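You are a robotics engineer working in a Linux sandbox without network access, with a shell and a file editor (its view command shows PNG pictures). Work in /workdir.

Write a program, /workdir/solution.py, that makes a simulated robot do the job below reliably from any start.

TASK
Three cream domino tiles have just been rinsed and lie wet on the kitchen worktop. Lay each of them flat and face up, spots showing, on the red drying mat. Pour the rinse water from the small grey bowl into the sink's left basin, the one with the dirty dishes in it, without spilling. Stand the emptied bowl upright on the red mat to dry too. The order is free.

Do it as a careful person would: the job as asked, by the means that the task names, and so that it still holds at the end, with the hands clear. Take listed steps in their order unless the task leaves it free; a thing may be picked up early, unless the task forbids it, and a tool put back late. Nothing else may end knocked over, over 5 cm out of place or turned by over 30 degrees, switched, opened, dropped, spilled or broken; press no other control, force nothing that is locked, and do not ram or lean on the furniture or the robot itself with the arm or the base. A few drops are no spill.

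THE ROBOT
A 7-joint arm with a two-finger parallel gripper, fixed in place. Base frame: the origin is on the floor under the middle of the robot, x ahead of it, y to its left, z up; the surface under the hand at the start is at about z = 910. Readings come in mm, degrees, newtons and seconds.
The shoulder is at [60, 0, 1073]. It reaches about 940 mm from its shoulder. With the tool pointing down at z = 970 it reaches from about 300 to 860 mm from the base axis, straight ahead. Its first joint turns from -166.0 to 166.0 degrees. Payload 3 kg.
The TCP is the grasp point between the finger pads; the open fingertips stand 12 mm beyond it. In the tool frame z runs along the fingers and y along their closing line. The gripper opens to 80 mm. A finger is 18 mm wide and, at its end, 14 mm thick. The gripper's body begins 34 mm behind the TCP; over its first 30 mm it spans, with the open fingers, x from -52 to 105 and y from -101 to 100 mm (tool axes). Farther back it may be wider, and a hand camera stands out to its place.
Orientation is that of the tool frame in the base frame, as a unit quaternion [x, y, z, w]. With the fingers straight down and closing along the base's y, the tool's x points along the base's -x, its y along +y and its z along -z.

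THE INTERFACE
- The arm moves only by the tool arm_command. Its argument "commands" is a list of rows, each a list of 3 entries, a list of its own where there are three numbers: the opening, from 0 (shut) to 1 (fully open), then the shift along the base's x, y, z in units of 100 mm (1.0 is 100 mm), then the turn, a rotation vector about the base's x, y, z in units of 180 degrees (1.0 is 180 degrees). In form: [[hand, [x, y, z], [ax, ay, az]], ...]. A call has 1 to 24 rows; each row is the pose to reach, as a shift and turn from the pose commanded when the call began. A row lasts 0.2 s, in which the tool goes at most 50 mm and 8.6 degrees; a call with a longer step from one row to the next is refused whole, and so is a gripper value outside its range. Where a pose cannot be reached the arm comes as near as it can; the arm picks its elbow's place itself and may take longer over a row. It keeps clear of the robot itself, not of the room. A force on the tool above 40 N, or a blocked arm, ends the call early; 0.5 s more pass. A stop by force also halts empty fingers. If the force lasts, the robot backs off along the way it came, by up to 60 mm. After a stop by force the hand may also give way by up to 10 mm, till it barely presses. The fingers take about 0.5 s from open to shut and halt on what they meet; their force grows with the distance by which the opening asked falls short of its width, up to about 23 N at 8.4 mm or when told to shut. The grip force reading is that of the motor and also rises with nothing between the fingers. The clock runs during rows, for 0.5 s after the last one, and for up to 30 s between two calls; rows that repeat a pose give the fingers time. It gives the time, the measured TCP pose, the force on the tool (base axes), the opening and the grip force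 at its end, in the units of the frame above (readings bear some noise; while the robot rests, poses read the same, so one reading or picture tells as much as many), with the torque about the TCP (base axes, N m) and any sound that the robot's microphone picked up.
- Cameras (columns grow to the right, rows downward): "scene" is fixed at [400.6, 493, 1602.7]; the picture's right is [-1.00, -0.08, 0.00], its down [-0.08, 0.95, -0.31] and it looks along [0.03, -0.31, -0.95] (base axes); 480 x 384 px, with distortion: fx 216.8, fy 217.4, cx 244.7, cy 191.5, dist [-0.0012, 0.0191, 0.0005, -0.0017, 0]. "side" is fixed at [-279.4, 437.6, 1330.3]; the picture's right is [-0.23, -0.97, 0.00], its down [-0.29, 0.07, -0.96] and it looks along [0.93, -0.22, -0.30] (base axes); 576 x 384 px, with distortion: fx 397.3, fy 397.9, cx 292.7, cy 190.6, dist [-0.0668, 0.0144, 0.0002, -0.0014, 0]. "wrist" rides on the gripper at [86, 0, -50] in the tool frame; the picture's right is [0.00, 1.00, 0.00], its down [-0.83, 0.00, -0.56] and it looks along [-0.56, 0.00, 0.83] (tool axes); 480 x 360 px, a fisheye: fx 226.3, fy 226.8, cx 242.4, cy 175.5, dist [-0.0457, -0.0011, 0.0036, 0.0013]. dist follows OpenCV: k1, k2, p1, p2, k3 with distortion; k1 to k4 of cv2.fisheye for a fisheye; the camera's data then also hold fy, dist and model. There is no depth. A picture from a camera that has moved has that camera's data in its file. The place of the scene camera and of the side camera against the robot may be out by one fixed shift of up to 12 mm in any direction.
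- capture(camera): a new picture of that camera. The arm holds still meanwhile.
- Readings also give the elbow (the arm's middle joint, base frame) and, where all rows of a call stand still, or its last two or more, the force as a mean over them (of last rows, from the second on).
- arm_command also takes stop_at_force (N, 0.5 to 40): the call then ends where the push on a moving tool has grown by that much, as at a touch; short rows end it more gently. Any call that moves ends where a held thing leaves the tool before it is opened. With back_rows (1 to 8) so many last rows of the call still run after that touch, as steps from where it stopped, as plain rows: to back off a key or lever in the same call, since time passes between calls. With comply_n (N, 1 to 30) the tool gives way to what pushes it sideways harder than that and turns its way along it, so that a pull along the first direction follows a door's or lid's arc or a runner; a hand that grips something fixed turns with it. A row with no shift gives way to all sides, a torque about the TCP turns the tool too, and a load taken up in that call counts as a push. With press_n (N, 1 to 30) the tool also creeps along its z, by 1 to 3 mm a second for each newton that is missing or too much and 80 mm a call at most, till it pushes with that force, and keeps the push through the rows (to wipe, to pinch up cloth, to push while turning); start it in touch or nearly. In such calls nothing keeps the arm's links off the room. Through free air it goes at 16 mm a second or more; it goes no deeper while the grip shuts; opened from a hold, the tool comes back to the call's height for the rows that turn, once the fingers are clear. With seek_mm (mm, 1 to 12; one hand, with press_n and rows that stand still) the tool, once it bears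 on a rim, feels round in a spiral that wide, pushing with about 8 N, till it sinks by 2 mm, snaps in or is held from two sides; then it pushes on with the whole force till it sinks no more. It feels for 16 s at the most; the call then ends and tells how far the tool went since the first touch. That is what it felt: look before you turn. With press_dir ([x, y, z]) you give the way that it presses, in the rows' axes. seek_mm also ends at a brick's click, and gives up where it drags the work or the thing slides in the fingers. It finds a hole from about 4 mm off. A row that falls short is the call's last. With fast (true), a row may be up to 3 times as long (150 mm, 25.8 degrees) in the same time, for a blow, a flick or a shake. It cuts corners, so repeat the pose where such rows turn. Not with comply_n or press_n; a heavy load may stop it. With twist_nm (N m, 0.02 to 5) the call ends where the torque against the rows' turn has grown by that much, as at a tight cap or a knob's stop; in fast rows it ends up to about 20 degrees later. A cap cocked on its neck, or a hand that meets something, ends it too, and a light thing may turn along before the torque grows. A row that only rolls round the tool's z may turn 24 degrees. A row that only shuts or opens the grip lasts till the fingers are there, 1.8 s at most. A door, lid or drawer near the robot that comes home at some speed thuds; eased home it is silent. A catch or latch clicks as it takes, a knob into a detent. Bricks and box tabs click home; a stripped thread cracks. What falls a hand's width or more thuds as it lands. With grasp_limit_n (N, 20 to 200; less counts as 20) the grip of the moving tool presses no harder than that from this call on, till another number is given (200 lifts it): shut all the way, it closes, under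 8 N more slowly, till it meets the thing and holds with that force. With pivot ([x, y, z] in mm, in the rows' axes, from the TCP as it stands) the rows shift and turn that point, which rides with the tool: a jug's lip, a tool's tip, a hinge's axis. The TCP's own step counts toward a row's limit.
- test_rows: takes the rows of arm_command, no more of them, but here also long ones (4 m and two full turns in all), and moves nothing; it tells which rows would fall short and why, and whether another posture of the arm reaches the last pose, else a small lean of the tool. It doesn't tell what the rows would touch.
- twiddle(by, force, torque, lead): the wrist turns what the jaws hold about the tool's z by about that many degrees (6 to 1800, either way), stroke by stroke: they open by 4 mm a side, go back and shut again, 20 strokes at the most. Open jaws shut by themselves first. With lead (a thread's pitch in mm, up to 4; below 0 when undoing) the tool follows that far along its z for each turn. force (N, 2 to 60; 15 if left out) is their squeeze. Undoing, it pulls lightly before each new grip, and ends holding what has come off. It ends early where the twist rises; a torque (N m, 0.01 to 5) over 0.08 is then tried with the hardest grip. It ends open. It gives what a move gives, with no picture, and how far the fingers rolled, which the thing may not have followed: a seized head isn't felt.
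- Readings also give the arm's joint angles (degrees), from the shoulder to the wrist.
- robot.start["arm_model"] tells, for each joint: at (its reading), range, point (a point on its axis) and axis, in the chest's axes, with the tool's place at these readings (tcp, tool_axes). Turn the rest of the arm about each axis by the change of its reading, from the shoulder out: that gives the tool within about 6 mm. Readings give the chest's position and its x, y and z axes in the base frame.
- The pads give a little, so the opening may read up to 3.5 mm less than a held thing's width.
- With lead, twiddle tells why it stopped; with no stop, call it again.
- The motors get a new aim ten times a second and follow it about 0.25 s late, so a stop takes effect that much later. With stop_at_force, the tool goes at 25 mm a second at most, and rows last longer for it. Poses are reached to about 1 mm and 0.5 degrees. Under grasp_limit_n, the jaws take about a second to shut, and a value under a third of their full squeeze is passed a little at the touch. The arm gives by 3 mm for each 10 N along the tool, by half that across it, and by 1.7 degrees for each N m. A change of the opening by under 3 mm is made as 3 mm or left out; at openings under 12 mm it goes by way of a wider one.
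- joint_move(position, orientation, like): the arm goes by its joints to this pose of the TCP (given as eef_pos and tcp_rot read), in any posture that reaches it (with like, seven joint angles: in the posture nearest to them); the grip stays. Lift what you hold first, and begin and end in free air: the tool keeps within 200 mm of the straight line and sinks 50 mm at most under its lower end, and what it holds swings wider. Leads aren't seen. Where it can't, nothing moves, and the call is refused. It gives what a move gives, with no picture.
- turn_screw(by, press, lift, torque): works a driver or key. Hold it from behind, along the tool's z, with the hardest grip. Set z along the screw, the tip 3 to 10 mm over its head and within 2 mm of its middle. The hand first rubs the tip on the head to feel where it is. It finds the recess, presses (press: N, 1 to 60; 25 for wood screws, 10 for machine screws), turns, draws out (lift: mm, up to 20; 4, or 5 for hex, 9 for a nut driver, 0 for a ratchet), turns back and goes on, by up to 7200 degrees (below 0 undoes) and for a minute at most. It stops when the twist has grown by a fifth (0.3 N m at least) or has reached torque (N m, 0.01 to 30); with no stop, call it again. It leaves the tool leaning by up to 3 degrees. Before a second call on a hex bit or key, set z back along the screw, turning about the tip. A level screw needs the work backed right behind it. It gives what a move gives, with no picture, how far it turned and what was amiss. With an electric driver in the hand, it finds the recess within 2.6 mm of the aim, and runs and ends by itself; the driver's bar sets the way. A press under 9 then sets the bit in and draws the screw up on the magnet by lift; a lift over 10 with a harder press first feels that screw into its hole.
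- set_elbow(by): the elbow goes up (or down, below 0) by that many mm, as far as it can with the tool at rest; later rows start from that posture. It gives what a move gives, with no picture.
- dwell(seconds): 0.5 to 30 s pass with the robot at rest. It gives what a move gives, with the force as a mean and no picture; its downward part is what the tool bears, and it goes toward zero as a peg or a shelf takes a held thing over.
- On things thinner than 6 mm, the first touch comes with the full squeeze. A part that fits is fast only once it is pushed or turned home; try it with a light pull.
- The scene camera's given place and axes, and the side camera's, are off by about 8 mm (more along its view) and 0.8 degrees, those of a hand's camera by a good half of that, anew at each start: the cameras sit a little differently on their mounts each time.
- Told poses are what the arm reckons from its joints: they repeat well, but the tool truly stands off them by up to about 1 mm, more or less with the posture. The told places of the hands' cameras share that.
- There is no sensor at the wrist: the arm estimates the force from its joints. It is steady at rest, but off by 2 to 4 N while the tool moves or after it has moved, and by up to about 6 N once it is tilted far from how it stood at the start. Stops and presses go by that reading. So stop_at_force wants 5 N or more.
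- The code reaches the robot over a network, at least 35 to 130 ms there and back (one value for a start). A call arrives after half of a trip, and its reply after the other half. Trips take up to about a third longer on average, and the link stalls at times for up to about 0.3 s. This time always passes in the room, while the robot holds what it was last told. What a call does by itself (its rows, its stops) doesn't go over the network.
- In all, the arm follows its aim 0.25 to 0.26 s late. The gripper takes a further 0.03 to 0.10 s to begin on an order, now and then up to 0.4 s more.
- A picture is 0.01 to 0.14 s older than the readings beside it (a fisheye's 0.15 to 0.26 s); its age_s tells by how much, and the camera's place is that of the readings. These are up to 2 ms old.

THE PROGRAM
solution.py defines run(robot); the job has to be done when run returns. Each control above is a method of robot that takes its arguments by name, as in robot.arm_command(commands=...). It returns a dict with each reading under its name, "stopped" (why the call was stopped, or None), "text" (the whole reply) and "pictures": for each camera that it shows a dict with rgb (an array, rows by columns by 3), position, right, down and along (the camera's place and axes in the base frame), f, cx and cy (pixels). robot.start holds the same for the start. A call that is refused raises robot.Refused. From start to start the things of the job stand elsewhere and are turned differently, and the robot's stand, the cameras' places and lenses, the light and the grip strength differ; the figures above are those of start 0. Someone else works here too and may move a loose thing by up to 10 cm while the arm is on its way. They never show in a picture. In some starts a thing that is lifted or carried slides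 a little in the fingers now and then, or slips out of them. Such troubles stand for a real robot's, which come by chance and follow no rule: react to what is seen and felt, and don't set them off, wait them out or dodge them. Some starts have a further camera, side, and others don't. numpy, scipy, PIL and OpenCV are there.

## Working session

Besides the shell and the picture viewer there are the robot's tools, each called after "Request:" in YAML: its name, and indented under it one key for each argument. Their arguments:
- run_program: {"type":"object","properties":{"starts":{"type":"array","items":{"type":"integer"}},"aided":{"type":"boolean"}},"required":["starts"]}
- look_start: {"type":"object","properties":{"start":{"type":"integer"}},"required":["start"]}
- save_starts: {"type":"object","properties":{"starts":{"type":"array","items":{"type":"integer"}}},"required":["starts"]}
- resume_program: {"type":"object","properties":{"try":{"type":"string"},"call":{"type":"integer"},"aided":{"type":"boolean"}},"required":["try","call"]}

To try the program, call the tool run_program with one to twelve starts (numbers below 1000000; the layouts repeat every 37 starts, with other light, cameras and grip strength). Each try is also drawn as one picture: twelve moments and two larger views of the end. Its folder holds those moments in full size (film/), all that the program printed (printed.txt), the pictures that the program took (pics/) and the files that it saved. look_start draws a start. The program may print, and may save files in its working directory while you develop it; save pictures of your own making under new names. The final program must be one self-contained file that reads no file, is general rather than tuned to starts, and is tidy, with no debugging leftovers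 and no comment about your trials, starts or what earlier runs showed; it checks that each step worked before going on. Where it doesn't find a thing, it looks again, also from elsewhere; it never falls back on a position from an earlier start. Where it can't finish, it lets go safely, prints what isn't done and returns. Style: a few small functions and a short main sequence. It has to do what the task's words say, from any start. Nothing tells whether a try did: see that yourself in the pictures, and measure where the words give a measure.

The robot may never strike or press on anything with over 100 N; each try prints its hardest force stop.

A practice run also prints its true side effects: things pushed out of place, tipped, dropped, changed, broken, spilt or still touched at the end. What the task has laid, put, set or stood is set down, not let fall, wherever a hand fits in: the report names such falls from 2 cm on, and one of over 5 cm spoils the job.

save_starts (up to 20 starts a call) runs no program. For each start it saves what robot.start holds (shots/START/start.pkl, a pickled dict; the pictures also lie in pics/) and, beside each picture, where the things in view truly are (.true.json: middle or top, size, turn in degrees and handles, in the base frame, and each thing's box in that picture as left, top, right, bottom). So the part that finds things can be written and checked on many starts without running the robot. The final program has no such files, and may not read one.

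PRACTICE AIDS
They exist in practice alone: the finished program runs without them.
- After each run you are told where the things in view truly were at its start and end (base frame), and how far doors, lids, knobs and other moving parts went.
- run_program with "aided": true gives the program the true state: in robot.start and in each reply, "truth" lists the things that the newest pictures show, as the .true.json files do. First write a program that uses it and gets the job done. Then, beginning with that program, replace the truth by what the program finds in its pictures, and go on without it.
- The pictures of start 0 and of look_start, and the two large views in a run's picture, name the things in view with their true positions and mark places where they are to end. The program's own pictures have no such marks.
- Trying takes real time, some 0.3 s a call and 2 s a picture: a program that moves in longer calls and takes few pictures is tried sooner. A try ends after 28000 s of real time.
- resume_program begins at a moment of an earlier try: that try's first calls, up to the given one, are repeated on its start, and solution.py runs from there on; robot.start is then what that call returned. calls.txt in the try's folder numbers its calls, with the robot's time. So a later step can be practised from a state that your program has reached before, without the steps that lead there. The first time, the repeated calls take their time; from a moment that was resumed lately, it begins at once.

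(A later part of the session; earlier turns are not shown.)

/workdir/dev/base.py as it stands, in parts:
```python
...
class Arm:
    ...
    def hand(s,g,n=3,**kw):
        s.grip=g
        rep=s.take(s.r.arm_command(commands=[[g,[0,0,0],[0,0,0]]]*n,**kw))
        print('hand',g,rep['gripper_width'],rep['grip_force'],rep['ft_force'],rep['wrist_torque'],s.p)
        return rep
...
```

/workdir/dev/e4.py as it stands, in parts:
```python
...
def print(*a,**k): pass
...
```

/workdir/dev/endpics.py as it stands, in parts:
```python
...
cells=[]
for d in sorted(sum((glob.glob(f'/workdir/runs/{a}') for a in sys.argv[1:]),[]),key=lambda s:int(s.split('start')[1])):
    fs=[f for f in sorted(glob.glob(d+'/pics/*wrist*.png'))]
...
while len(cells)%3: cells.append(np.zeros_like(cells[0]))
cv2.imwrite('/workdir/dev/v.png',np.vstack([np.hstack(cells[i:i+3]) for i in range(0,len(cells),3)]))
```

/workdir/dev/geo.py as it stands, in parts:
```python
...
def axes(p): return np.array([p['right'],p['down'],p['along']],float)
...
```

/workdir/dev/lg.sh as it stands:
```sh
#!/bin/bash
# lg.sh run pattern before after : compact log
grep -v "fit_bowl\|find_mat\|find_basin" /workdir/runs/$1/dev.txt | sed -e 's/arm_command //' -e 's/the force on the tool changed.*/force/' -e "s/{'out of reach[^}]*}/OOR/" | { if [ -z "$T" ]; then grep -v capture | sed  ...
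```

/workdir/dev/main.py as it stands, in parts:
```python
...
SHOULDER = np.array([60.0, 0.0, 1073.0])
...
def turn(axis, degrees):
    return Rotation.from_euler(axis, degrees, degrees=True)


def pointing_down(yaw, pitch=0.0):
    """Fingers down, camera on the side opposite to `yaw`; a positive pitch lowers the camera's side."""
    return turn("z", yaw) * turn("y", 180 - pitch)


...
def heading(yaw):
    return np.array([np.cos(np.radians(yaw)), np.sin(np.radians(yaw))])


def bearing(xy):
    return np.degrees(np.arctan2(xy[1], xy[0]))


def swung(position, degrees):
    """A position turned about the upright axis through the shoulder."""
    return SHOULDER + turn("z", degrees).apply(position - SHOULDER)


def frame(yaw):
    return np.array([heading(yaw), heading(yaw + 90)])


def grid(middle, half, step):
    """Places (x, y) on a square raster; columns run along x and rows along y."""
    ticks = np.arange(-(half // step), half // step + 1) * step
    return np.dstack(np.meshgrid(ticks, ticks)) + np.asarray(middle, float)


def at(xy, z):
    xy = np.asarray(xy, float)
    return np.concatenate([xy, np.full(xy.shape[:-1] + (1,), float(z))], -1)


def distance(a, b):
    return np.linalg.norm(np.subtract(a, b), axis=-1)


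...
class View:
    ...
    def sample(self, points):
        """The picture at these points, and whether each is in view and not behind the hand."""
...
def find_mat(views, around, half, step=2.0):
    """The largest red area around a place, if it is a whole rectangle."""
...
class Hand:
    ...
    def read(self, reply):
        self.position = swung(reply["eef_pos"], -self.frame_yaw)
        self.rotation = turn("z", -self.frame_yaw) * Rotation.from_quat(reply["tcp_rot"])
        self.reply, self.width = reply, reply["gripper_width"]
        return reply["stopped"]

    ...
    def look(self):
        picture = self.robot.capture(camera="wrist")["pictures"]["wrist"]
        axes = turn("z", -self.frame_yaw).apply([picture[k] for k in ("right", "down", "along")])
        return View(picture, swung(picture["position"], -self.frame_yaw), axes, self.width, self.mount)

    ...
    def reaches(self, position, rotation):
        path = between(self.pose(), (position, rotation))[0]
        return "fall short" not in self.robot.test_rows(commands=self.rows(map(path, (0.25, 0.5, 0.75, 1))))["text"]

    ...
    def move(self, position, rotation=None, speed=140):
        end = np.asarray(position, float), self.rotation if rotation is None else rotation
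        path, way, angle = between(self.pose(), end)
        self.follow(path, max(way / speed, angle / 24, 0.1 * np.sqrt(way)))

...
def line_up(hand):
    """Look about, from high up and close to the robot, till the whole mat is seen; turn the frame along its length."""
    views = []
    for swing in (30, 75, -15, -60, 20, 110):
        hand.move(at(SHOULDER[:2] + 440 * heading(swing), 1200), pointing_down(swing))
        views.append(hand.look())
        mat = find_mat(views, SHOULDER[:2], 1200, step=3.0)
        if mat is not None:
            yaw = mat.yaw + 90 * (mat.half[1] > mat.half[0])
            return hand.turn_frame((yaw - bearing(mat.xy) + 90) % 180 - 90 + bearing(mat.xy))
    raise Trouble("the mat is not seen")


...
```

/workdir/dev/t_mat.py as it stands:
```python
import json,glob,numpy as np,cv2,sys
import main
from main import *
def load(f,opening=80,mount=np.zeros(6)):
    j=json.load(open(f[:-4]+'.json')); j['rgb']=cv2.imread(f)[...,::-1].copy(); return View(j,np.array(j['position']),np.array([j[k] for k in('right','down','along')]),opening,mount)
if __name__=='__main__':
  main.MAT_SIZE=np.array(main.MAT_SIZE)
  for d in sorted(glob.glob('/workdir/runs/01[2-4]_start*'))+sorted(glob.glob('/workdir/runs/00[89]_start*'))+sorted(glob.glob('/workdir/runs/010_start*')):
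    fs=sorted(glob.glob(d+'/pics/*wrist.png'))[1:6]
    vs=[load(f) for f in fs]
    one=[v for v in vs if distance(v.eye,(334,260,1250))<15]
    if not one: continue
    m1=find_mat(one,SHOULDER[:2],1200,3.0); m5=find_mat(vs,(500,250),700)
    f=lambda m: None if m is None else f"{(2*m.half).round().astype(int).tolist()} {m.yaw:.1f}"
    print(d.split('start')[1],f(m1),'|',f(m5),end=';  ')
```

```bash
cd /workdir; for n in 33 70 107 49; do echo == $n; grep -h "frame_yaw\|calibrate\|find_mat\|find_basin" runs/015_start$n/dev.txt | head -6 | cut -c1-110; grep -h find_again runs/015_start$n/dev.txt | sed -e 's/.*\] //' | tr '\n' ' '; echo; done; T=1 W=260 dev/lg.sh 015_start49 90 300 | grep -B3 -A3 "held thing" | cut -c1-260
```

```text
== 33
   6.3    find_mat ([327.7, 705.8] [217.4, 171.8] 45)
   6.3    frame_yaw 45
  24.6    calibrate [0.6, -5.2, 12.6, -0.1, 0.1, 0.1]
  24.6    find_mat ([734.0, 292.0] [208.0, 164.0] 0)
  24.6    find_basin [627.0, -86.0]
 190.2    find_mat ([734.0, 292.0] [208.0, 164.0] 0)
168 0.309 0.881) False) 168 0.31 0.858) False) -0.182 0.416 0.88) False) 38.8 0.296 0.887) False) 38.9 0.259 0.866) False) 89.4 0.404 0.847) False) 90.1 0.304 0.903) False) 90 0.273 0.879) False) 0.109 0.409 0.867) False) 
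== 70
   4.0    find_mat ([342.0, 681.0] [207.9, 161.2] 45)
   4.0    frame_yaw 45
  20.1    calibrate [4.6, -1.7, -2.3, -0.2, -0.3, 0.3]
  20.1    find_mat ([735.0, 292.0] [207.0, 162.0] 0)
  20.1    find_basin [627.0, -86.0]
 196.8    find_mat ([735.0, 293.0] [207.0, 163.0] 0)
168 0.315 0.899) False) 169 0.321 0.881) False) -0.728 0.418 0.885) False) 38.5 0.301 0.888) False) 39 0.275 0.884) False) 90.3 0.408 0.866) False) 90.1 0.312 0.898) False) 90 0.301 0.869) False) -0.0936 0.413 0.877) False) 
== 107
   2.3    find_mat ([334.7, 692.4] [165.8, 212.7] -44.3)
   2.3    frame_yaw 45.7
  18.7    calibrate [1.7, -5.2, 1.9, -0.1, 0.2, -0.2]
  18.7    find_mat ([739.9, 283.7] [209.2, 163.6] -0.725)
  18.7    find_basin [625.8, -93.0]
 184.9    find_mat ([740.2, 283.8] [209.8, 163.7] -0.759)
168 0.312 0.897) False) 168 0.318 0.883) False) -0.19 0.413 0.896) False) 37.8 0.301 0.894) False) 38.1 0.257 0.872) False) 89.5 0.402 0.876) False) 89.2 0.311 0.904) False) 89.8 0.282 0.887) False) -1.08 0.416 0.898) False) 
== 49
   2.8    find_mat ([720.5, 298.7] [205.1, 160.6] -0.818)
   2.8    frame_yaw -0.818
  20.2    calibrate [1.5, -3.1, -3.9, 0.1, 0.1, 0.5]
  20.2    find_mat ([713.0, 307.0] [207.0, 163.0] 0)
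  20.2    find_basin [612.0, -74.0]
 183.0    find_mat ([713.6, 308.3] [207.5, 163.2] 0.623)
113 0.299 0.915) False) 113 0.212 0.898) False) 90.3 0.404 0.902) False) 90.7 0.307 0.919) False) 90.7 0.302 0.901) False) 89.6 0.403 0.905) False) 128 0.249 0.908) False) 128 0.249 0.908) False) 117 0.26 0.883) False) 117 0.26 0.883) False) 87.5 0.309 0.921) False) 87.5 0.29 0.888) False) 0.332 0.405 0.896) False) 
 159.1 #95 n4 [275.8, 599.0, 942.8] yaw127/tilt0 w 23.1 Fz 0.6 j [75, 23, -5, 106, 2, 50, -58]   d[628, 413, 918]y179t0 d[562, 413, 918]y179t0 d[275, 600, 934]y-143t0 s[728, 216, 941]y105t0
 159.1    best_pose ([589.0, 321.0, 926.0] yaw0/tilt0 39.1)
 161.2 #97 n7 [384.2, 597.2, 942.8] yaw127/tilt0 w 23.1 Fz -0.8 j [66, 30, -6, 95, 3, 55, -67]   d[628, 413, 918]y179t0 d[562, 413, 918]y179t0 d[384, 598, 934]y-143t0 s[728, 216, 941]y105t0
 163.2 #98 n15 [431.0, 533.1, 943.4] yaw98/tilt0 w 0.0 Fz 0.8 j [67, 26, -13, 103, 7, 51, -47] stopped in row 7: the held thing left the tool; the commanded pose is now the measured one {'stopped in row 7': 'the held thing left the tool; the commanded pose is 
 164.6 #99 n3 [431.1, 533.2, 943.4] yaw98/tilt0 w 22.1 Fz 0.7 j [67, 26, -13, 103, 7, 51, -47]   d[628, 413, 918]y179t0 d[562, 413, 918]y179t0 d[401, 575, 914]y-153t0 s[728, 216, 941]y105t0
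 166.3 #100 n6 [430.9, 532.9, 1009.6] yaw98/tilt0 w 22.1 Fz 0.7 j [66, 21, -13, 100, 5, 59, -46]   d[628, 413, 918]y179t0 d[562, 413, 918]y179t0 d[401, 575, 914]y-153t0 s[728, 216, 941]y105t0
 166.3 >> survey
--
 205.7 >> lay_tile
 207.0 #122 n4 [402.3, 574.0, 943.3] yaw116/tilt0 w 22.8 Fz -0.9 j [39, 30, 23, 98, -14, 54, -48]   d[628, 413, 918]y179t0 d[562, 413, 918]y179t0 d[402, 575, 934]y-155t1 s[728, 216, 941]y105t0
 207.0    best_pose ([589.4, 288.1, 926.0] yaw1/tilt0 38.8)
 209.3 #124 n14 [470.3, 469.5, 942.7] yaw74/tilt0 w 0.0 Fz -1.2 j [35, 22, 15, 110, -8, 50, -20] stopped in row 9: the held thing left the tool; the commanded pose is now the measured one {'stopped in row 9': 'the held thing left the tool; the commanded pose i
 210.7 #125 n3 [470.1, 469.8, 942.9] yaw74/tilt0 w 22.1 Fz -1.0 j [35, 22, 15, 110, -8, 50, -20]   d[628, 413, 918]y179t0 d[562, 413, 918]y179t0 d[456, 495, 914]y177t0 s[728, 216, 941]y105t0
 212.5 #126 n6 [470.1, 469.5, 1010.0] yaw74/tilt0 w 22.1 Fz 1.1 j [34, 17, 16, 106, -6, 58, -22]   d[628, 413, 918]y179t0 d[562, 413, 918]y179t0 d[456, 495, 914]y177t0 s[728, 216, 941]y105t0
 212.5 >> survey
```

```bash
cd /workdir/dev; cat > rot.py <<'E'

# ======== dev only: present the base frame turned about the shoulder
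class _Turned:
    def __init__(s, r, phi):
        s.r, s.phi, s.Refused = r, phi, r.Refused; s.start = s.out(r.start)
    def out(s, rep):
        rep = dict(rep); R = turn("z", s.phi)
        if "eef_pos" in rep:
            rep["eef_pos"] = swung(rep["eef_pos"], s.phi).tolist(); rep["tcp_rot"] = (R * Rotation.from_quat(rep["tcp_rot"])).as_quat().tolist()
            rep["joint angles"] = [rep["joint angles"][0] + s.phi] + list(rep["joint angles"][1:])
        rep["pictures"] = {k: dict(p, position=swung(p["position"], s.phi), **{a: R.apply(p[a]) for a in ("right", "down", "along")}) for k, p in (rep.get("pictures") or {}).items()}
        return rep
    def __getattr__(s, name):
        def call(**k):
            B = turn("z", -s.phi)
            if "commands" in k: k["commands"] = [[o, B.apply(p).tolist(), B.apply(r).tolist()] for o, p, r in k["commands"]]
            if "position" in k:
                k["position"] = swung(k["position"], -s.phi).tolist(); k["orientation"] = (B * Rotation.from_quat(k["orientation"])).as_quat().tolist()
                k["like"] = [k["like"][0] - s.phi] + k["like"][1:]
            return s.out(getattr(s.r, name)(**k))
        return call
_run2 = run
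def run(robot):
    phi = PHI
    print("phi", phi)
    _run2(_Turned(robot, phi))
E
(cat main.py wrap.py; sed 's/PHI/-45/' rot.py) > ../solution.py
```

```text
(no output)
```

Request:
run_program:
  starts: [50]
  aided: true

```text
start 50: the program ran to its end; ended at 260 s after 147 calls; force stops 0; side effects: none; picture: runs/016_start50/film.png
truly, at the start (base frame, mm): domino middle [445.0, 418.0, 914.0], turned 147.0 degrees; drying mat middle [720.0, 350.0, 912.0], turned -180.0 degrees; domino middle [439.0, 555.0, 914.0], turned -180.0 degrees; domino middle [351.0, 688.0, 914.0], turned 1.0 degrees; small bowl middle [429.0, 250.0, 937.0], turned -4.0 degrees; left sink bowl middle [615.0, -30.0, 810.0], turned -90.0 degrees
truly, at the end (base frame, mm): domino middle [630.0, 461.0, 918.0], turned 179.0 degrees; drying mat middle [720.0, 350.0, 912.0], turned 180.0 degrees; domino middle [563.0, 462.0, 918.0], turned -180.0 degrees; domino middle [595.0, 328.0, 918.0], turned -90.0 degrees; small bowl middle [732.0, 265.0, 941.0], turned -5.0 degrees; left sink bowl middle [615.0, -30.0, 810.0], turned -90.0 degrees
truly, parts that move: faucet spout turns from -50 (shut) to 50 (open) degrees: 41 at the start, 41 to 41 on the way, 41 at the end; disposal switch turns from -25 (shut) to 25 (open) degrees: -25 at the start, -25 to -25 on the way, -25 at the end; faucet lever turns from 0 (shut) to 30 (open) degrees: -0 at the start, -0 to -0 on the way, -0 at the end; container cupboard drawer slides from 0 (shut) to 420 (open) mm: 0 at the start, 0 to 0 on the way, 0 at the end
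phi -45
Looking again: a move was stopped in row 14: the held thing left the tool; the commanded pose is now the measured one
Done.
```

```bash
cd /workdir/dev; (cat main.py wrap.py; sed 's/PHI/-68/' rot.py) > ../solution.py
```

```text
(no output)
```

Request:
run_program:
  starts: [53]
  aided: true

```text
start 53: the program ran to its end; ended at 60 s after 39 calls; force stops 0; side effects: none; picture: runs/017_start53/film.png
truly, at the start (base frame, mm): domino middle [468.0, 436.0, 914.0], turned -156.0 degrees; drying mat middle [720.0, 300.0, 912.0], turned -180.0 degrees; domino middle [439.0, 505.0, 914.0], turned -180.0 degrees; domino middle [363.0, 727.0, 914.0], turned -17.0 degrees; small bowl middle [416.0, 290.0, 937.0], turned -91.0 degrees; left sink bowl middle [615.0, -80.0, 810.0], turned -90.0 degrees
truly, at the end (base frame, mm): domino middle [468.0, 436.0, 914.0], turned -156.0 degrees; drying mat middle [720.0, 300.0, 912.0], turned -180.0 degrees; domino middle [439.0, 505.0, 914.0], turned -180.0 degrees; domino middle [363.0, 727.0, 914.0], turned -17.0 degrees; small bowl middle [416.0, 290.0, 937.0], turned -91.0 degrees; left sink bowl middle [615.0, -80.0, 810.0], turned -90.0 degrees
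phi -68
Looking again: a move fell short
Looking again: a move fell short
Looking again: a move fell short
Looking again: a move fell short
Looking again: a move fell short
Looking again: a move fell short
Looking again: a move fell short
Looking again: a move fell short
Looking again: a move fell short
Looking again: a move fell short
Looking again: a move fell short
Looking again: a move fell short
Looking again: a move fell short
Not done: the water is not poured into the basin; the bowl is not seen upright on the mat; only 0 tiles are seen face up on the mat
```

```bash
cd /workdir/dev; (cat main.py wrap.py; sed 's/PHI/88/' rot.py) > ../solution.py
```

```text
(no output)
```

Request:
run_program:
  starts: [54]
  aided: true

```text
start 54: the program ran to its end; ended at 207 s after 118 calls; force stops 0; side effects: none; picture: runs/018_start54/film.png
truly, at the start (base frame, mm): domino middle [469.0, 436.0, 914.0], turned -67.0 degrees; drying mat middle [720.0, 300.0, 912.0], turned -180.0 degrees; domino middle [439.0, 505.0, 914.0], turned -180.0 degrees; domino middle [373.0, 531.0, 914.0], turned -158.0 degrees; small bowl middle [387.0, 226.0, 937.0], turned 14.0 degrees; left sink bowl middle [615.0, -80.0, 810.0], turned -90.0 degrees
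truly, at the end (base frame, mm): domino middle [627.0, 413.0, 918.0], turned 0.0 degrees; drying mat middle [720.0, 300.0, 912.0], turned 180.0 degrees; domino middle [561.0, 414.0, 918.0], turned -179.0 degrees; domino middle [594.0, 314.0, 918.0], turned 90.0 degrees; small bowl middle [728.0, 218.0, 941.0], turned 15.0 degrees; left sink bowl middle [615.0, -80.0, 810.0], turned -90.0 degrees; disposal switch middle [347.0, 340.0, 767.0], turned to -25.0 degrees (shut -25.0, open 25.0)
truly, parts that move: faucet spout turns from -50 (shut) to 50 (open) degrees: 41 at the start, 41 to 41 on the way, 41 at the end; disposal switch turns from -25 (shut) to 25 (open) degrees: -25 at the start, -25 to -25 on the way, -25 at the end; container cupboard drawer slides from 0 (shut) to 420 (open) mm: 0 at the start, 0 to 0 on the way, 0 at the end; faucet lever turns from 0 (shut) to 30 (open) degrees: -0 at the start, -0 to -0 on the way, -0 at the end
phi 88
Done.
```

```bash
cd /workdir; for d in runs/016_* runs/017_* runs/018_*; do echo == $d; grep -h "frame_yaw\|calibrate\|find_mat\|find_basin" $d/dev.txt | head -9 | cut -c1-110; done
```

```text
== runs/016_start50
   4.0    find_mat None
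   9.5    find_mat None
  16.1    find_mat ([786.8, -236.2] [168.6, 220.6] 45)
  16.1    frame_yaw -45
  36.2    calibrate [-2.3, -3.8, 12.0, -0.1, -1.0, -0.4]
  36.2    find_mat ([722.8, 346.7] [209.8, 162.1] -0.363)
  36.2    find_basin [611.8, -29.4]
 195.2    find_mat ([722.0, 347.0] [210.0, 163.0] 0)
 250.2    find_mat ([722.0, 347.0] [208.0, 163.0] 0)
== runs/017_start53
   4.9    find_mat None
  10.6    find_mat None
  15.3    find_mat None
  19.3    find_mat None
  24.1    find_mat None
  27.9    find_mat None
  32.6    find_mat None
  36.5    find_mat None
  41.2    find_mat None
== runs/018_start54
   5.2    find_mat None
   8.8    find_mat ([-235.0, 683.1] [168.5, 216.3] -1.93)
   8.8    frame_yaw 88.1
  24.8    calibrate [-4.3, -4.5, 10.4, 0.0, 0.1, 0.2]
  24.8    find_mat ([718.0, 299.0] [206.0, 163.0] 0)
  24.8    find_basin [612.0, -80.0]
 198.6    find_mat ([719.0, 300.0] [207.0, 162.0] 0)
```

```bash
cd /workdir; W=230 dev/lg.sh 017_start53 0 16 | sed -e 's/OOR//'; grep -m1 -o "{'.*}" runs/017_start53/dev.txt | cut -c1-400
```

```text
   0.0 >> survey
   4.9 #1 n22 [441.23351868860885, 220.03466596948334, 1200.0] yaw30/tilt0 w 80.0 Fz -0.2 j [20, -22, 9, 122, 3, 79, -3]  
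   8.5 #3 n14 [323.7291550978842, 309.85729417161724, 1200.0] yaw50/tilt0 w 80.0 Fz -0.7 j [88, -33, -30, 127, -16, 83, 15]  
   8.5 >> survey
  10.6 #4 n8 [440.8804422135556, 220.10772076237194, 1200.4] yaw30/tilt0 w 80.0 Fz 1.5 j [68, -26, -31, 122, -13, 81, 12]  
  13.2 #6 n14 [322.6324650133829, 310.16917693573964, 1200.0] yaw50/tilt0 w 80.0 Fz -1.5 j [90, -34, -31, 127, -17, 83, 16]  
  13.2 >> survey
  15.3 #7 n8 [441.9040775051683, 219.44276152319628, 1199.7] yaw30/tilt0 w 80.0 Fz 0.4 j [70, -27, -32, 122, -14, 81, 12]  
{'out of reach, approached as far as the arm can': "row 7 (row 7: the arm would meet the robot's body; short by 41.0 mm and 5.0 degrees)"}
```

```bash
cd /workdir/dev; python3 - <<'E'
s=open('main.py').read()
a='''        hand.move(at(SHOULDER[:2] + 440 * heading(swing), 1200), pointing_down(swing))
        views.append(hand.look())
'''
b='''        pose = at(SHOULDER[:2] + 440 * heading(swing), 1200), pointing_down(swing)
        if hand.reaches(*pose):
            hand.move(*pose)
        views.append(hand.look())
'''
assert s.count(a)==1
open('main.py','w').write(s.replace(a,b))
E
(cat main.py wrap.py; sed 's/PHI/-68/' rot.py) > ../solution.py
```

```text
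(no output)
```

Request:
run_program:
  starts: [53]
  aided: true

```text
start 53: the program ran to its end; ended at 217 s after 129 calls; force stops 0; side effects: none; picture: runs/019_start53/film.png
truly, at the start (base frame, mm): domino middle [468.0, 436.0, 914.0], turned -156.0 degrees; drying mat middle [720.0, 300.0, 912.0], turned -180.0 degrees; domino middle [439.0, 505.0, 914.0], turned -180.0 degrees; domino middle [363.0, 727.0, 914.0], turned -17.0 degrees; small bowl middle [416.0, 290.0, 937.0], turned -91.0 degrees; left sink bowl middle [615.0, -80.0, 810.0], turned -90.0 degrees
truly, at the end (base frame, mm): domino middle [627.0, 411.0, 918.0], turned 180.0 degrees; drying mat middle [720.0, 300.0, 912.0], turned 180.0 degrees; domino middle [561.0, 411.0, 918.0], turned 179.0 degrees; domino middle [726.0, 409.0, 918.0], turned 0.0 degrees; small bowl middle [728.0, 217.0, 941.0], turned -94.0 degrees; left sink bowl middle [615.0, -80.0, 810.0], turned -90.0 degrees; disposal switch middle [347.0, 340.0, 767.0], turned to -25.0 degrees (shut -25.0, open 25.0)
truly, parts that move: disposal switch turns from -25 (shut) to 25 (open) degrees: -25 at the start, -25 to -25 on the way, -25 at the end; container cupboard drawer slides from 0 (shut) to 420 (open) mm: 0 at the start, 0 to 0 on the way, 0 at the end; faucet spout turns from -50 (shut) to 50 (open) degrees: 41 at the start, 41 to 41 on the way, 41 at the end; faucet lever turns from 0 (shut) to 30 (open) degrees: -0 at the start, -0 to -0 on the way, -0 at the end; speaker louder key slides from 0 (shut) to 2 (open) mm: -0 at the start, -0 to -0 on the way, -0 at the end; speaker quieter key slides from 0 (shut) to 2 (open) mm: -0 at the start, -0 to -0 on the way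, -0 at the end; speaker play key slides from 0 (shut) to 2 (open) mm: -0 at the start, -0 to -0 on the way, -0 at the end
phi -68
Done.
```

```bash
cd /workdir; for d in runs/019_*; do echo == $d; grep -h "frame_yaw\|calibrate\|find_mat\|find_basin" $d/dev.txt | head -9 | cut -c1-110; done; cp dev/main.py solution.py; python3 -m pyflakes solution.py 2>&1 | head
```

```text
== runs/019_start53
   5.1    find_mat None
   5.1    find_mat None
   8.9    find_mat ([578.0, -504.2] [162.5, 210.7] 21.2)
   8.9    frame_yaw -68.8
  25.2    calibrate [0.1, 3.0, 1.8, -0.1, -0.5, 0.3]
  25.2    find_mat ([713.5, 307.7] [207.5, 163.2] 0.424)
  25.2    find_basin [612.5, -73.5]
 204.0    find_mat ([714.0, 308.0] [208.0, 164.0] 0)
python3.13: No module named pyflakes
```

```bash
cd /workdir; cp dev/main.py dev/main_final2.py; cmp solution.py dev/main_final2.py && echo same
```

```text
same
```

Request:
run_program:
  starts: [185,186,187,188,189,190,191,192,193,194,195,218]

```text
start 185: the program ran to its end; ended at 205 s after 120 calls; force stops 0; side effects: none; picture: runs/020_start185/film.png
truly, at the start (base frame, mm): domino middle [414.0, 393.0, 914.0], turned 45.0 degrees; drying mat middle [770.0, 300.0, 912.0], turned -180.0 degrees; domino middle [489.0, 505.0, 914.0], turned -180.0 degrees; domino middle [455.0, 644.0, 914.0], turned -166.0 degrees; small bowl middle [445.0, 257.0, 937.0], turned -44.0 degrees; left sink bowl middle [665.0, -80.0, 810.0], turned -90.0 degrees
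truly, at the end (base frame, mm): domino middle [609.0, 413.0, 918.0], turned 0.0 degrees; drying mat middle [770.0, 300.0, 912.0], turned 180.0 degrees; domino middle [676.0, 414.0, 918.0], turned -180.0 degrees; domino middle [609.0, 282.0, 918.0], turned -179.0 degrees; small bowl middle [791.0, 219.0, 941.0], turned -45.0 degrees; left sink bowl middle [665.0, -80.0, 810.0], turned -90.0 degrees; disposal switch middle [397.0, 340.0, 767.0], turned to -25.0 degrees (shut -25.0, open 25.0)
truly, parts that move: disposal switch turns from -25 (shut) to 25 (open) degrees: -25 at the start, -25 to -25 on the way, -25 at the end; container cupboard drawer slides from 0 (shut) to 420 (open) mm: 0 at the start, 0 to 0 on the way, 0 at the end; faucet spout turns from -50 (shut) to 50 (open) degrees: 41 at the start, 41 to 41 on the way, 41 at the end; faucet lever turns from 0 (shut) to 30 (open) degrees: -0 at the start, -0 to -0 on the way, -0 at the end; speaker louder key slides from 0 (shut) to 2 (open) mm: -0 at the start, -0 to -0 on the way, -0 at the end
Done.

start 186: the program ran to its end; ended at 255 s after 143 calls; force stops 0; side effects: none; picture: runs/020_start186/film.png
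truly, at the start (base frame, mm): domino middle [422.0, 402.0, 914.0], turned 24.0 degrees; drying mat middle [770.0, 300.0, 912.0], turned -180.0 degrees; domino middle [489.0, 505.0, 914.0], turned -180.0 degrees; domino middle [670.0, 544.0, 914.0], turned 79.0 degrees; small bowl middle [428.0, 204.0, 937.0], turned 33.0 degrees; left sink bowl middle [665.0, -80.0, 810.0], turned -90.0 degrees
truly, at the end (base frame, mm): domino middle [642.0, 343.0, 918.0], turned -90.0 degrees; drying mat middle [770.0, 300.0, 912.0], turned 180.0 degrees; domino middle [611.0, 411.0, 918.0], turned -180.0 degrees; domino middle [677.0, 411.0, 918.0], turned 90.0 degrees; small bowl middle [779.0, 218.0, 941.0], turned 37.0 degrees; left sink bowl middle [665.0, -80.0, 810.0], turned -90.0 degrees
truly, parts that move: container cupboard drawer slides from 0 (shut) to 420 (open) mm: 0 at the start, 0 to 0 on the way, 0 at the end; disposal switch turns from -25 (shut) to 25 (open) degrees: -25 at the start, -25 to -25 on the way, -25 at the end; faucet spout turns from -50 (shut) to 50 (open) degrees: 41 at the start, 41 to 41 on the way, 41 at the end; faucet lever turns from 0 (shut) to 30 (open) degrees: -0 at the start, -0 to -0 on the way, -0 at the end; speaker louder key slides from 0 (shut) to 2 (open) mm: -0 at the start, -0 to -0 on the way, -0 at the end; speaker quieter key slides from 0 (shut) to 2 (open) mm: -0 at the start, -0 to -0 on the way, -0 at the end; speaker play key slides from 0 (shut) to 2 (open) mm: -0 at the start, -0 to -0 on the way, -0 at the end; speaker power key slides from 0 (shut) to 2 (open) mm: -0 at the start, -0 to -0 on the way, -0 at the end
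Looking again: a move was stopped in row 10: the held thing left the tool; the commanded pose is now the measured one
Done.

start 187: the program ran to its end; ended at 204 s after 118 calls; force stops 0; side effects: none; picture: runs/020_start187/film.png
truly, at the start (base frame, mm): domino middle [415.0, 376.0, 914.0], turned 148.0 degrees; drying mat middle [770.0, 300.0, 912.0], turned -180.0 degrees; domino middle [489.0, 505.0, 914.0], turned -180.0 degrees; domino middle [402.0, 655.0, 914.0], turned -37.0 degrees; small bowl middle [440.0, 221.0, 937.0], turned -32.0 degrees; left sink bowl middle [665.0, -80.0, 810.0], turned -90.0 degrees
truly, at the end (base frame, mm): domino middle [612.0, 412.0, 918.0], turned -180.0 degrees; drying mat middle [770.0, 300.0, 912.0], turned 180.0 degrees; domino middle [678.0, 411.0, 918.0], turned 180.0 degrees; domino middle [610.0, 315.0, 918.0], turned -89.0 degrees; small bowl middle [782.0, 220.0, 941.0], turned -34.0 degrees; left sink bowl middle [665.0, -80.0, 810.0], turned -90.0 degrees
truly, parts that move: container cupboard drawer slides from 0 (shut) to 420 (open) mm: 0 at the start, 0 to 0 on the way, 0 at the end; disposal switch turns from -25 (shut) to 25 (open) degrees: -25 at the start, -25 to -25 on the way, -25 at the end; faucet spout turns from -50 (shut) to 50 (open) degrees: 41 at the start, 41 to 41 on the way, 41 at the end; faucet lever turns from 0 (shut) to 30 (open) degrees: -0 at the start, -0 to -0 on the way, -0 at the end
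Done.

start 188: the program ran to its end; ended at 212 s after 119 calls; force stops 0; side effects: none; picture: runs/020_start188/film.png
truly, at the start (base frame, mm): domino middle [350.0, 397.0, 914.0], turned 72.0 degrees; drying mat middle [720.0, 300.0, 912.0], turned 180.0 degrees; domino middle [439.0, 505.0, 914.0], turned 180.0 degrees; domino middle [510.0, 539.0, 914.0], turned 5.0 degrees; small bowl middle [403.0, 292.0, 937.0], turned 78.0 degrees; left sink bowl middle [615.0, -80.0, 810.0], turned -90.0 degrees
truly, at the end (base frame, mm): domino middle [594.0, 346.0, 918.0], turned 90.0 degrees; drying mat middle [720.0, 300.0, 912.0], turned 180.0 degrees; domino middle [560.0, 412.0, 918.0], turned 180.0 degrees; domino middle [626.0, 411.0, 918.0], turned 0.0 degrees; small bowl middle [729.0, 216.0, 941.0], turned 75.0 degrees; left sink bowl middle [615.0, -80.0, 810.0], turned -90.0 degrees; disposal switch middle [347.0, 340.0, 767.0], turned to -25.0 degrees (shut -25.0, open 25.0)
truly, parts that move: disposal switch turns from -25 (shut) to 25 (open) degrees: -25 at the start, -25 to -25 on the way, -25 at the end; faucet spout turns from -50 (shut) to 50 (open) degrees: 41 at the start, 41 to 41 on the way, 41 at the end; faucet lever turns from 0 (shut) to 30 (open) degrees: -0 at the start, -0 to -0 on the way, -0 at the end; speaker louder key slides from 0 (shut) to 2 (open) mm: -0 at the start, -0 to -0 on the way, -0 at the end; container cupboard drawer slides from 0 (shut) to 420 (open) mm: 0 at the start, 0 to 0 on the way, 0 at the end
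Done.

start 189: the program ran to its end; ended at 212 s after 118 calls; force stops 0; side effects: none; picture: runs/020_start189/film.png
truly, at the start (base frame, mm): domino middle [331.0, 439.0, 914.0], turned -1.0 degrees; drying mat middle [720.0, 300.0, 912.0], turned -180.0 degrees; domino middle [439.0, 505.0, 914.0], turned -180.0 degrees; domino middle [352.0, 605.0, 914.0], turned -150.0 degrees; small bowl middle [408.0, 211.0, 937.0], turned 42.0 degrees; left sink bowl middle [615.0, -80.0, 810.0], turned -90.0 degrees
truly, at the end (base frame, mm): domino middle [560.0, 412.0, 918.0], turned 0.0 degrees; drying mat middle [720.0, 300.0, 912.0], turned 180.0 degrees; domino middle [626.0, 411.0, 918.0], turned -180.0 degrees; domino middle [594.0, 280.0, 918.0], turned 90.0 degrees; small bowl middle [729.0, 219.0, 941.0], turned 44.0 degrees; left sink bowl middle [615.0, -80.0, 810.0], turned -90.0 degrees
truly, parts that move: container cupboard drawer slides from 0 (shut) to 420 (open) mm: 0 at the start, 0 to 0 on the way, 0 at the end; disposal switch turns from -25 (shut) to 25 (open) degrees: -25 at the start, -25 to -25 on the way, -25 at the end; faucet spout turns from -50 (shut) to 50 (open) degrees: 41 at the start, 41 to 41 on the way, 41 at the end; faucet lever turns from 0 (shut) to 30 (open) degrees: -0 at the start, -0 to -0 on the way, -0 at the end
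Done.

start 190: the program ran to its end; ended at 202 s after 120 calls; force stops 0; side effects: none; picture: runs/020_start190/film.png
truly, at the start (base frame, mm): domino middle [468.0, 483.0, 914.0], turned 124.0 degrees; drying mat middle [720.0, 350.0, 912.0], turned 180.0 degrees; domino middle [439.0, 555.0, 914.0], turned 180.0 degrees; domino middle [487.0, 650.0, 914.0], turned -142.0 degrees; small bowl middle [406.0, 313.0, 937.0], turned 81.0 degrees; left sink bowl middle [615.0, -30.0, 810.0], turned -90.0 degrees
truly, at the end (base frame, mm): domino middle [626.0, 461.0, 918.0], turned -180.0 degrees; drying mat middle [720.0, 350.0, 912.0], turned 180.0 degrees; domino middle [560.0, 462.0, 918.0], turned 179.0 degrees; domino middle [692.0, 461.0, 918.0], turned 179.0 degrees; small bowl middle [730.0, 267.0, 941.0], turned 76.0 degrees; left sink bowl middle [615.0, -30.0, 810.0], turned -90.0 degrees
truly, parts that move: faucet spout turns from -50 (shut) to 50 (open) degrees: 41 at the start, 41 to 41 on the way, 41 at the end; disposal switch turns from -25 (shut) to 25 (open) degrees: -25 at the start, -25 to -25 on the way, -25 at the end; faucet lever turns from 0 (shut) to 30 (open) degrees: -0 at the start, -0 to -0 on the way, -0 at the end; container cupboard drawer slides from 0 (shut) to 420 (open) mm: 0 at the start, 0 to 0 on the way, 0 at the end
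Done.

start 191: the program ran to its end; ended at 217 s after 121 calls; force stops 0; side effects: none; picture: runs/020_start191/film.png
truly, at the start (base frame, mm): domino middle [469.0, 493.0, 914.0], turned -47.0 degrees; drying mat middle [720.0, 350.0, 912.0], turned 180.0 degrees; domino middle [439.0, 555.0, 914.0], turned 180.0 degrees; domino middle [262.0, 715.0, 914.0], turned -90.0 degrees; small bowl middle [414.0, 286.0, 937.0], turned -144.0 degrees; left sink bowl middle [615.0, -30.0, 810.0], turned -90.0 degrees
truly, at the end (base frame, mm): domino middle [626.0, 460.0, 918.0], turned 1.0 degrees; drying mat middle [720.0, 350.0, 912.0], turned 180.0 degrees; domino middle [560.0, 461.0, 918.0], turned -180.0 degrees; domino middle [592.0, 328.0, 918.0], turned -91.0 degrees; small bowl middle [728.0, 269.0, 941.0], turned -141.0 degrees; left sink bowl middle [615.0, -30.0, 810.0], turned -90.0 degrees
truly, parts that move: faucet spout turns from -50 (shut) to 50 (open) degrees: 41 at the start, 41 to 41 on the way, 41 at the end; disposal switch turns from -25 (shut) to 25 (open) degrees: -25 at the start, -25 to -25 on the way, -25 at the end; faucet lever turns from 0 (shut) to 30 (open) degrees: -0 at the start, -0 to -0 on the way, -0 at the end; container cupboard drawer slides from 0 (shut) to 420 (open) mm: 0 at the start, 0 to 0 on the way, 0 at the end
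Done.

start 192: the program ran to its end; ended at 235 s after 130 calls; force stops 0; side effects: none; picture: runs/020_start192/film.png
truly, at the start (base frame, mm): domino middle [435.0, 327.0, 914.0], turned 55.0 degrees; drying mat middle [770.0, 250.0, 912.0], turned 180.0 degrees; domino middle [489.0, 455.0, 914.0], turned 180.0 degrees; domino middle [380.0, 578.0, 914.0], turned -75.0 degrees; small bowl middle [469.0, 201.0, 937.0], turned -18.0 degrees; left sink bowl middle [665.0, -130.0, 810.0], turned -90.0 degrees
truly, at the end (base frame, mm): domino middle [656.0, 359.0, 918.0], turned 4.0 degrees; drying mat middle [770.0, 250.0, 912.0], turned 180.0 degrees; domino middle [641.0, 297.0, 918.0], turned 90.0 degrees; domino middle [741.0, 362.0, 918.0], turned -90.0 degrees; small bowl middle [779.0, 165.0, 941.0], turned -15.0 degrees; left sink bowl middle [665.0, -130.0, 810.0], turned -90.0 degrees
truly, parts that move: disposal switch turns from -25 (shut) to 25 (open) degrees: -25 at the start, -25 to -25 on the way, -25 at the end; container cupboard drawer slides from 0 (shut) to 420 (open) mm: 0 at the start, 0 to 0 on the way, 0 at the end; faucet spout turns from -50 (shut) to 50 (open) degrees: 41 at the start, 41 to 41 on the way, 41 at the end; faucet lever turns from 0 (shut) to 30 (open) degrees: -0 at the start, -0 to -0 on the way, -0 at the end
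Looking again: a move was stopped in row 14: the held thing left the tool; the commanded pose is now the measured one
Done.

start 193: the program ran to its end; ended at 214 s after 128 calls; force stops 0; side effects: none; picture: runs/020_start193/film.png
truly, at the start (base frame, mm): domino middle [354.0, 406.0, 914.0], turned 164.0 degrees; drying mat middle [720.0, 300.0, 912.0], turned -180.0 degrees; domino middle [439.0, 505.0, 914.0], turned -180.0 degrees; domino middle [203.0, 595.0, 914.0], turned 102.0 degrees; small bowl middle [402.0, 210.0, 937.0], turned 139.0 degrees; left sink bowl middle [615.0, -80.0, 810.0], turned -90.0 degrees
truly, at the end (base frame, mm): domino middle [560.0, 413.0, 918.0], turned 180.0 degrees; drying mat middle [720.0, 300.0, 912.0], turned 180.0 degrees; domino middle [626.0, 412.0, 918.0], turned -180.0 degrees; domino middle [594.0, 315.0, 918.0], turned 90.0 degrees; small bowl middle [729.0, 217.0, 941.0], turned 135.0 degrees; left sink bowl middle [615.0, -80.0, 810.0], turned -90.0 degrees; disposal switch middle [347.0, 340.0, 767.0], turned to -25.0 degrees (shut -25.0, open 25.0)
truly, parts that move: disposal switch turns from -25 (shut) to 25 (open) degrees: -25 at the start, -25 to -25 on the way, -25 at the end; container cupboard drawer slides from 0 (shut) to 420 (open) mm: 0 at the start, 0 to 0 on the way, 0 at the end; faucet spout turns from -50 (shut) to 50 (open) degrees: 41 at the start, 41 to 41 on the way, 41 at the end; faucet lever turns from 0 (shut) to 30 (open) degrees: -0 at the start, -0 to -0 on the way, -0 at the end
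Done.

start 194: the program ran to its end; ended at 205 s after 118 calls; force stops 0; side effects: none; picture: runs/020_start194/film.png
truly, at the start (base frame, mm): domino middle [416.0, 490.0, 914.0], turned 80.0 degrees; drying mat middle [670.0, 450.0, 912.0], turned 180.0 degrees; domino middle [389.0, 655.0, 914.0], turned 180.0 degrees; domino middle [187.0, 770.0, 914.0], turned -173.0 degrees; small bowl middle [330.0, 341.0, 937.0], turned 56.0 degrees; left sink bowl middle [565.0, 70.0, 810.0], turned -90.0 degrees
truly, at the end (base frame, mm): domino middle [576.0, 562.0, 918.0], turned -180.0 degrees; drying mat middle [670.0, 450.0, 912.0], turned 180.0 degrees; domino middle [509.0, 562.0, 918.0], turned -179.0 degrees; domino middle [509.0, 496.0, 918.0], turned -180.0 degrees; small bowl middle [686.0, 368.0, 941.0], turned 56.0 degrees; left sink bowl middle [565.0, 70.0, 810.0], turned -90.0 degrees
truly, parts that move: faucet spout turns from -50 (shut) to 50 (open) degrees: 41 at the start, 41 to 41 on the way, 41 at the end; disposal switch turns from -25 (shut) to 25 (open) degrees: -25 at the start, -25 to -25 on the way, -25 at the end; faucet lever turns from 0 (shut) to 30 (open) degrees: -0 at the start, -0 to -0 on the way, -0 at the end; container cupboard drawer slides from 0 (shut) to 420 (open) mm: 0 at the start, 0 to 0 on the way, 0 at the end
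Done.

start 195: the program ran to its end; ended at 205 s after 118 calls; force stops 0; side effects: none; picture: runs/020_start195/film.png
truly, at the start (base frame, mm): domino middle [491.0, 418.0, 914.0], turned 179.0 degrees; drying mat middle [770.0, 350.0, 912.0], turned 180.0 degrees; domino middle [489.0, 555.0, 914.0], turned 180.0 degrees; domino middle [694.0, 570.0, 914.0], turned -5.0 degrees; small bowl middle [453.0, 279.0, 937.0], turned -27.0 degrees; left sink bowl middle [665.0, -30.0, 810.0], turned -90.0 degrees
truly, at the end (base frame, mm): domino middle [610.0, 461.0, 918.0], turned -180.0 degrees; drying mat middle [770.0, 350.0, 912.0], turned 180.0 degrees; domino middle [644.0, 328.0, 918.0], turned 90.0 degrees; domino middle [676.0, 465.0, 918.0], turned 1.0 degrees; small bowl middle [780.0, 268.0, 941.0], turned -23.0 degrees; left sink bowl middle [665.0, -30.0, 810.0], turned -90.0 degrees
truly, parts that move: disposal switch turns from -25 (shut) to 25 (open) degrees: -25 at the start, -25 to -25 on the way, -25 at the end; faucet spout turns from -50 (shut) to 50 (open) degrees: 41 at the start, 41 to 41 on the way, 41 at the end; faucet lever turns from 0 (shut) to 30 (open) degrees: -0 at the start, -0 to -0 on the way, -0 at the end; speaker louder key slides from 0 (shut) to 2 (open) mm: -0 at the start, -0 to -0 on the way, -0 at the end; speaker quieter key slides from 0 (shut) to 2 (open) mm: -0 at the start, -0 to -0 on the way, -0 at the end; container cupboard drawer slides from 0 (shut) to 420 (open) mm: 0 at the start, 0 to 0 on the way, 0 at the end
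Done.

start 218: the program ran to its end; ended at 302 s after 172 calls; force stops 0; side effects: none; picture: runs/020_start218/film.png
truly, at the start (base frame, mm): domino middle [54.0, 569.0, 914.0], turned -6.0 degrees; drying mat middle [332.0, 686.0, 912.0], turned -135.0 degrees; domino middle [-12.0, 632.0, 914.0], turned -135.0 degrees; domino middle [123.0, 768.0, 914.0], turned 123.0 degrees; small bowl middle [126.0, 457.0, 937.0], turned 156.0 degrees; left sink bowl middle [527.0, 343.0, 810.0], turned -45.0 degrees; faucet spout middle [818.0, 228.0, 1191.0], turned to 41.0 degrees (shut -50.0, open 50.0)
truly, at the end (base frame, mm): domino middle [140.0, 653.0, 918.0], turned 45.0 degrees; drying mat middle [332.0, 686.0, 912.0], turned -135.0 degrees; domino middle [258.0, 583.0, 918.0], turned 135.0 degrees; domino middle [188.0, 700.0, 918.0], turned 135.0 degrees; small bowl middle [399.0, 634.0, 941.0], turned 150.0 degrees; left sink bowl middle [527.0, 343.0, 810.0], turned -45.0 degrees
truly, parts that move: faucet spout turns from -50 (shut) to 50 (open) degrees: 41 at the start, 41 to 41 on the way, 41 at the end; container cupboard drawer slides from 0 (shut) to 420 (open) mm: 0 at the start, 0 to 0 on the way, 0 at the end; disposal switch turns from -25 (shut) to 25 (open) degrees: -25 at the start, -25 to -25 on the way, -25 at the end; faucet lever turns from 0 (shut) to 30 (open) degrees: -0 at the start, -0 to -0 on the way, -0 at the end; speaker louder key slides from 0 (shut) to 2 (open) mm: -0 at the start, -0 to -0 on the way, -0 at the end; speaker quieter key slides from 0 (shut) to 2 (open) mm: -0 at the start, -0 to -0 on the way, -0 at the end; speaker play key slides from 0 (shut) to 2 (open) mm: -0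 at the start, -0 to -0 on the way, -0 at the end
Looking again: a move was stopped in row 10: the held thing left the tool; the commanded pose is now the measured one
Looking again: a move was stopped in row 5: the held thing left the tool; the commanded pose is now the measured one
Done.
```

```bash
cd /workdir/dev; cat > topmat.py <<'E'
import sys,glob
from t_mat import *
cells=[]
for d in sorted(sum((glob.glob(f'/workdir/runs/{a}') for a in sys.argv[1:]),[]),key=lambda s:int(s.split('start')[1])):
    fs=sorted(glob.glob(d+'/pics/*wrist.png')); vs=[load(f) for f in fs[-5:]]
    m=find_mat(vs,SHOULDER[:2],1200,3.0); yaw=m.yaw+90*(m.half[1]>m.half[0]); yaw=(yaw-bearing(m.xy)+90)%180-90+bearing(m.xy)
    pl=(grid([-55,0],160,1.25)[::-1]@frame(yaw))+m.xy
    v=min(vs,key=lambda v:distance(v.eye[:2]+0.45*(v.eye[2]-910)*v.axes[2,:2]/np.hypot(*v.axes[2,:2]),m.xy-100*heading(yaw))-300*v.sample(at(pl,920))[1].mean())
    im=(np.exp(v.sample(at(pl,922))[0])-20).clip(0,255).astype(np.uint8)[...,::-1].copy()
    J=[json.load(open(f[:-4]+'.json')) for f in fs]; k=int(np.argmax([j['along'][2] for j in J]))
    p=cv2.resize(cv2.imread(fs[k])[40:360,160:460],(im.shape[0]*300//320,im.shape[0]),interpolation=cv2.INTER_AREA)
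    c=np.hstack([im,p]); cv2.putText(c,d.split('start')[1],(4,20),0,0.7,(0,255,255),2); cells.append(c)
while len(cells)%3: cells.append(np.zeros_like(cells[0]))
cv2.imwrite('/workdir/dev/v.png',np.vstack([np.hstack(cells[i:i+3]) for i in range(0,len(cells),3)]))
E
python3 topmat.py '020_start*'
```

```text
(no output)
```

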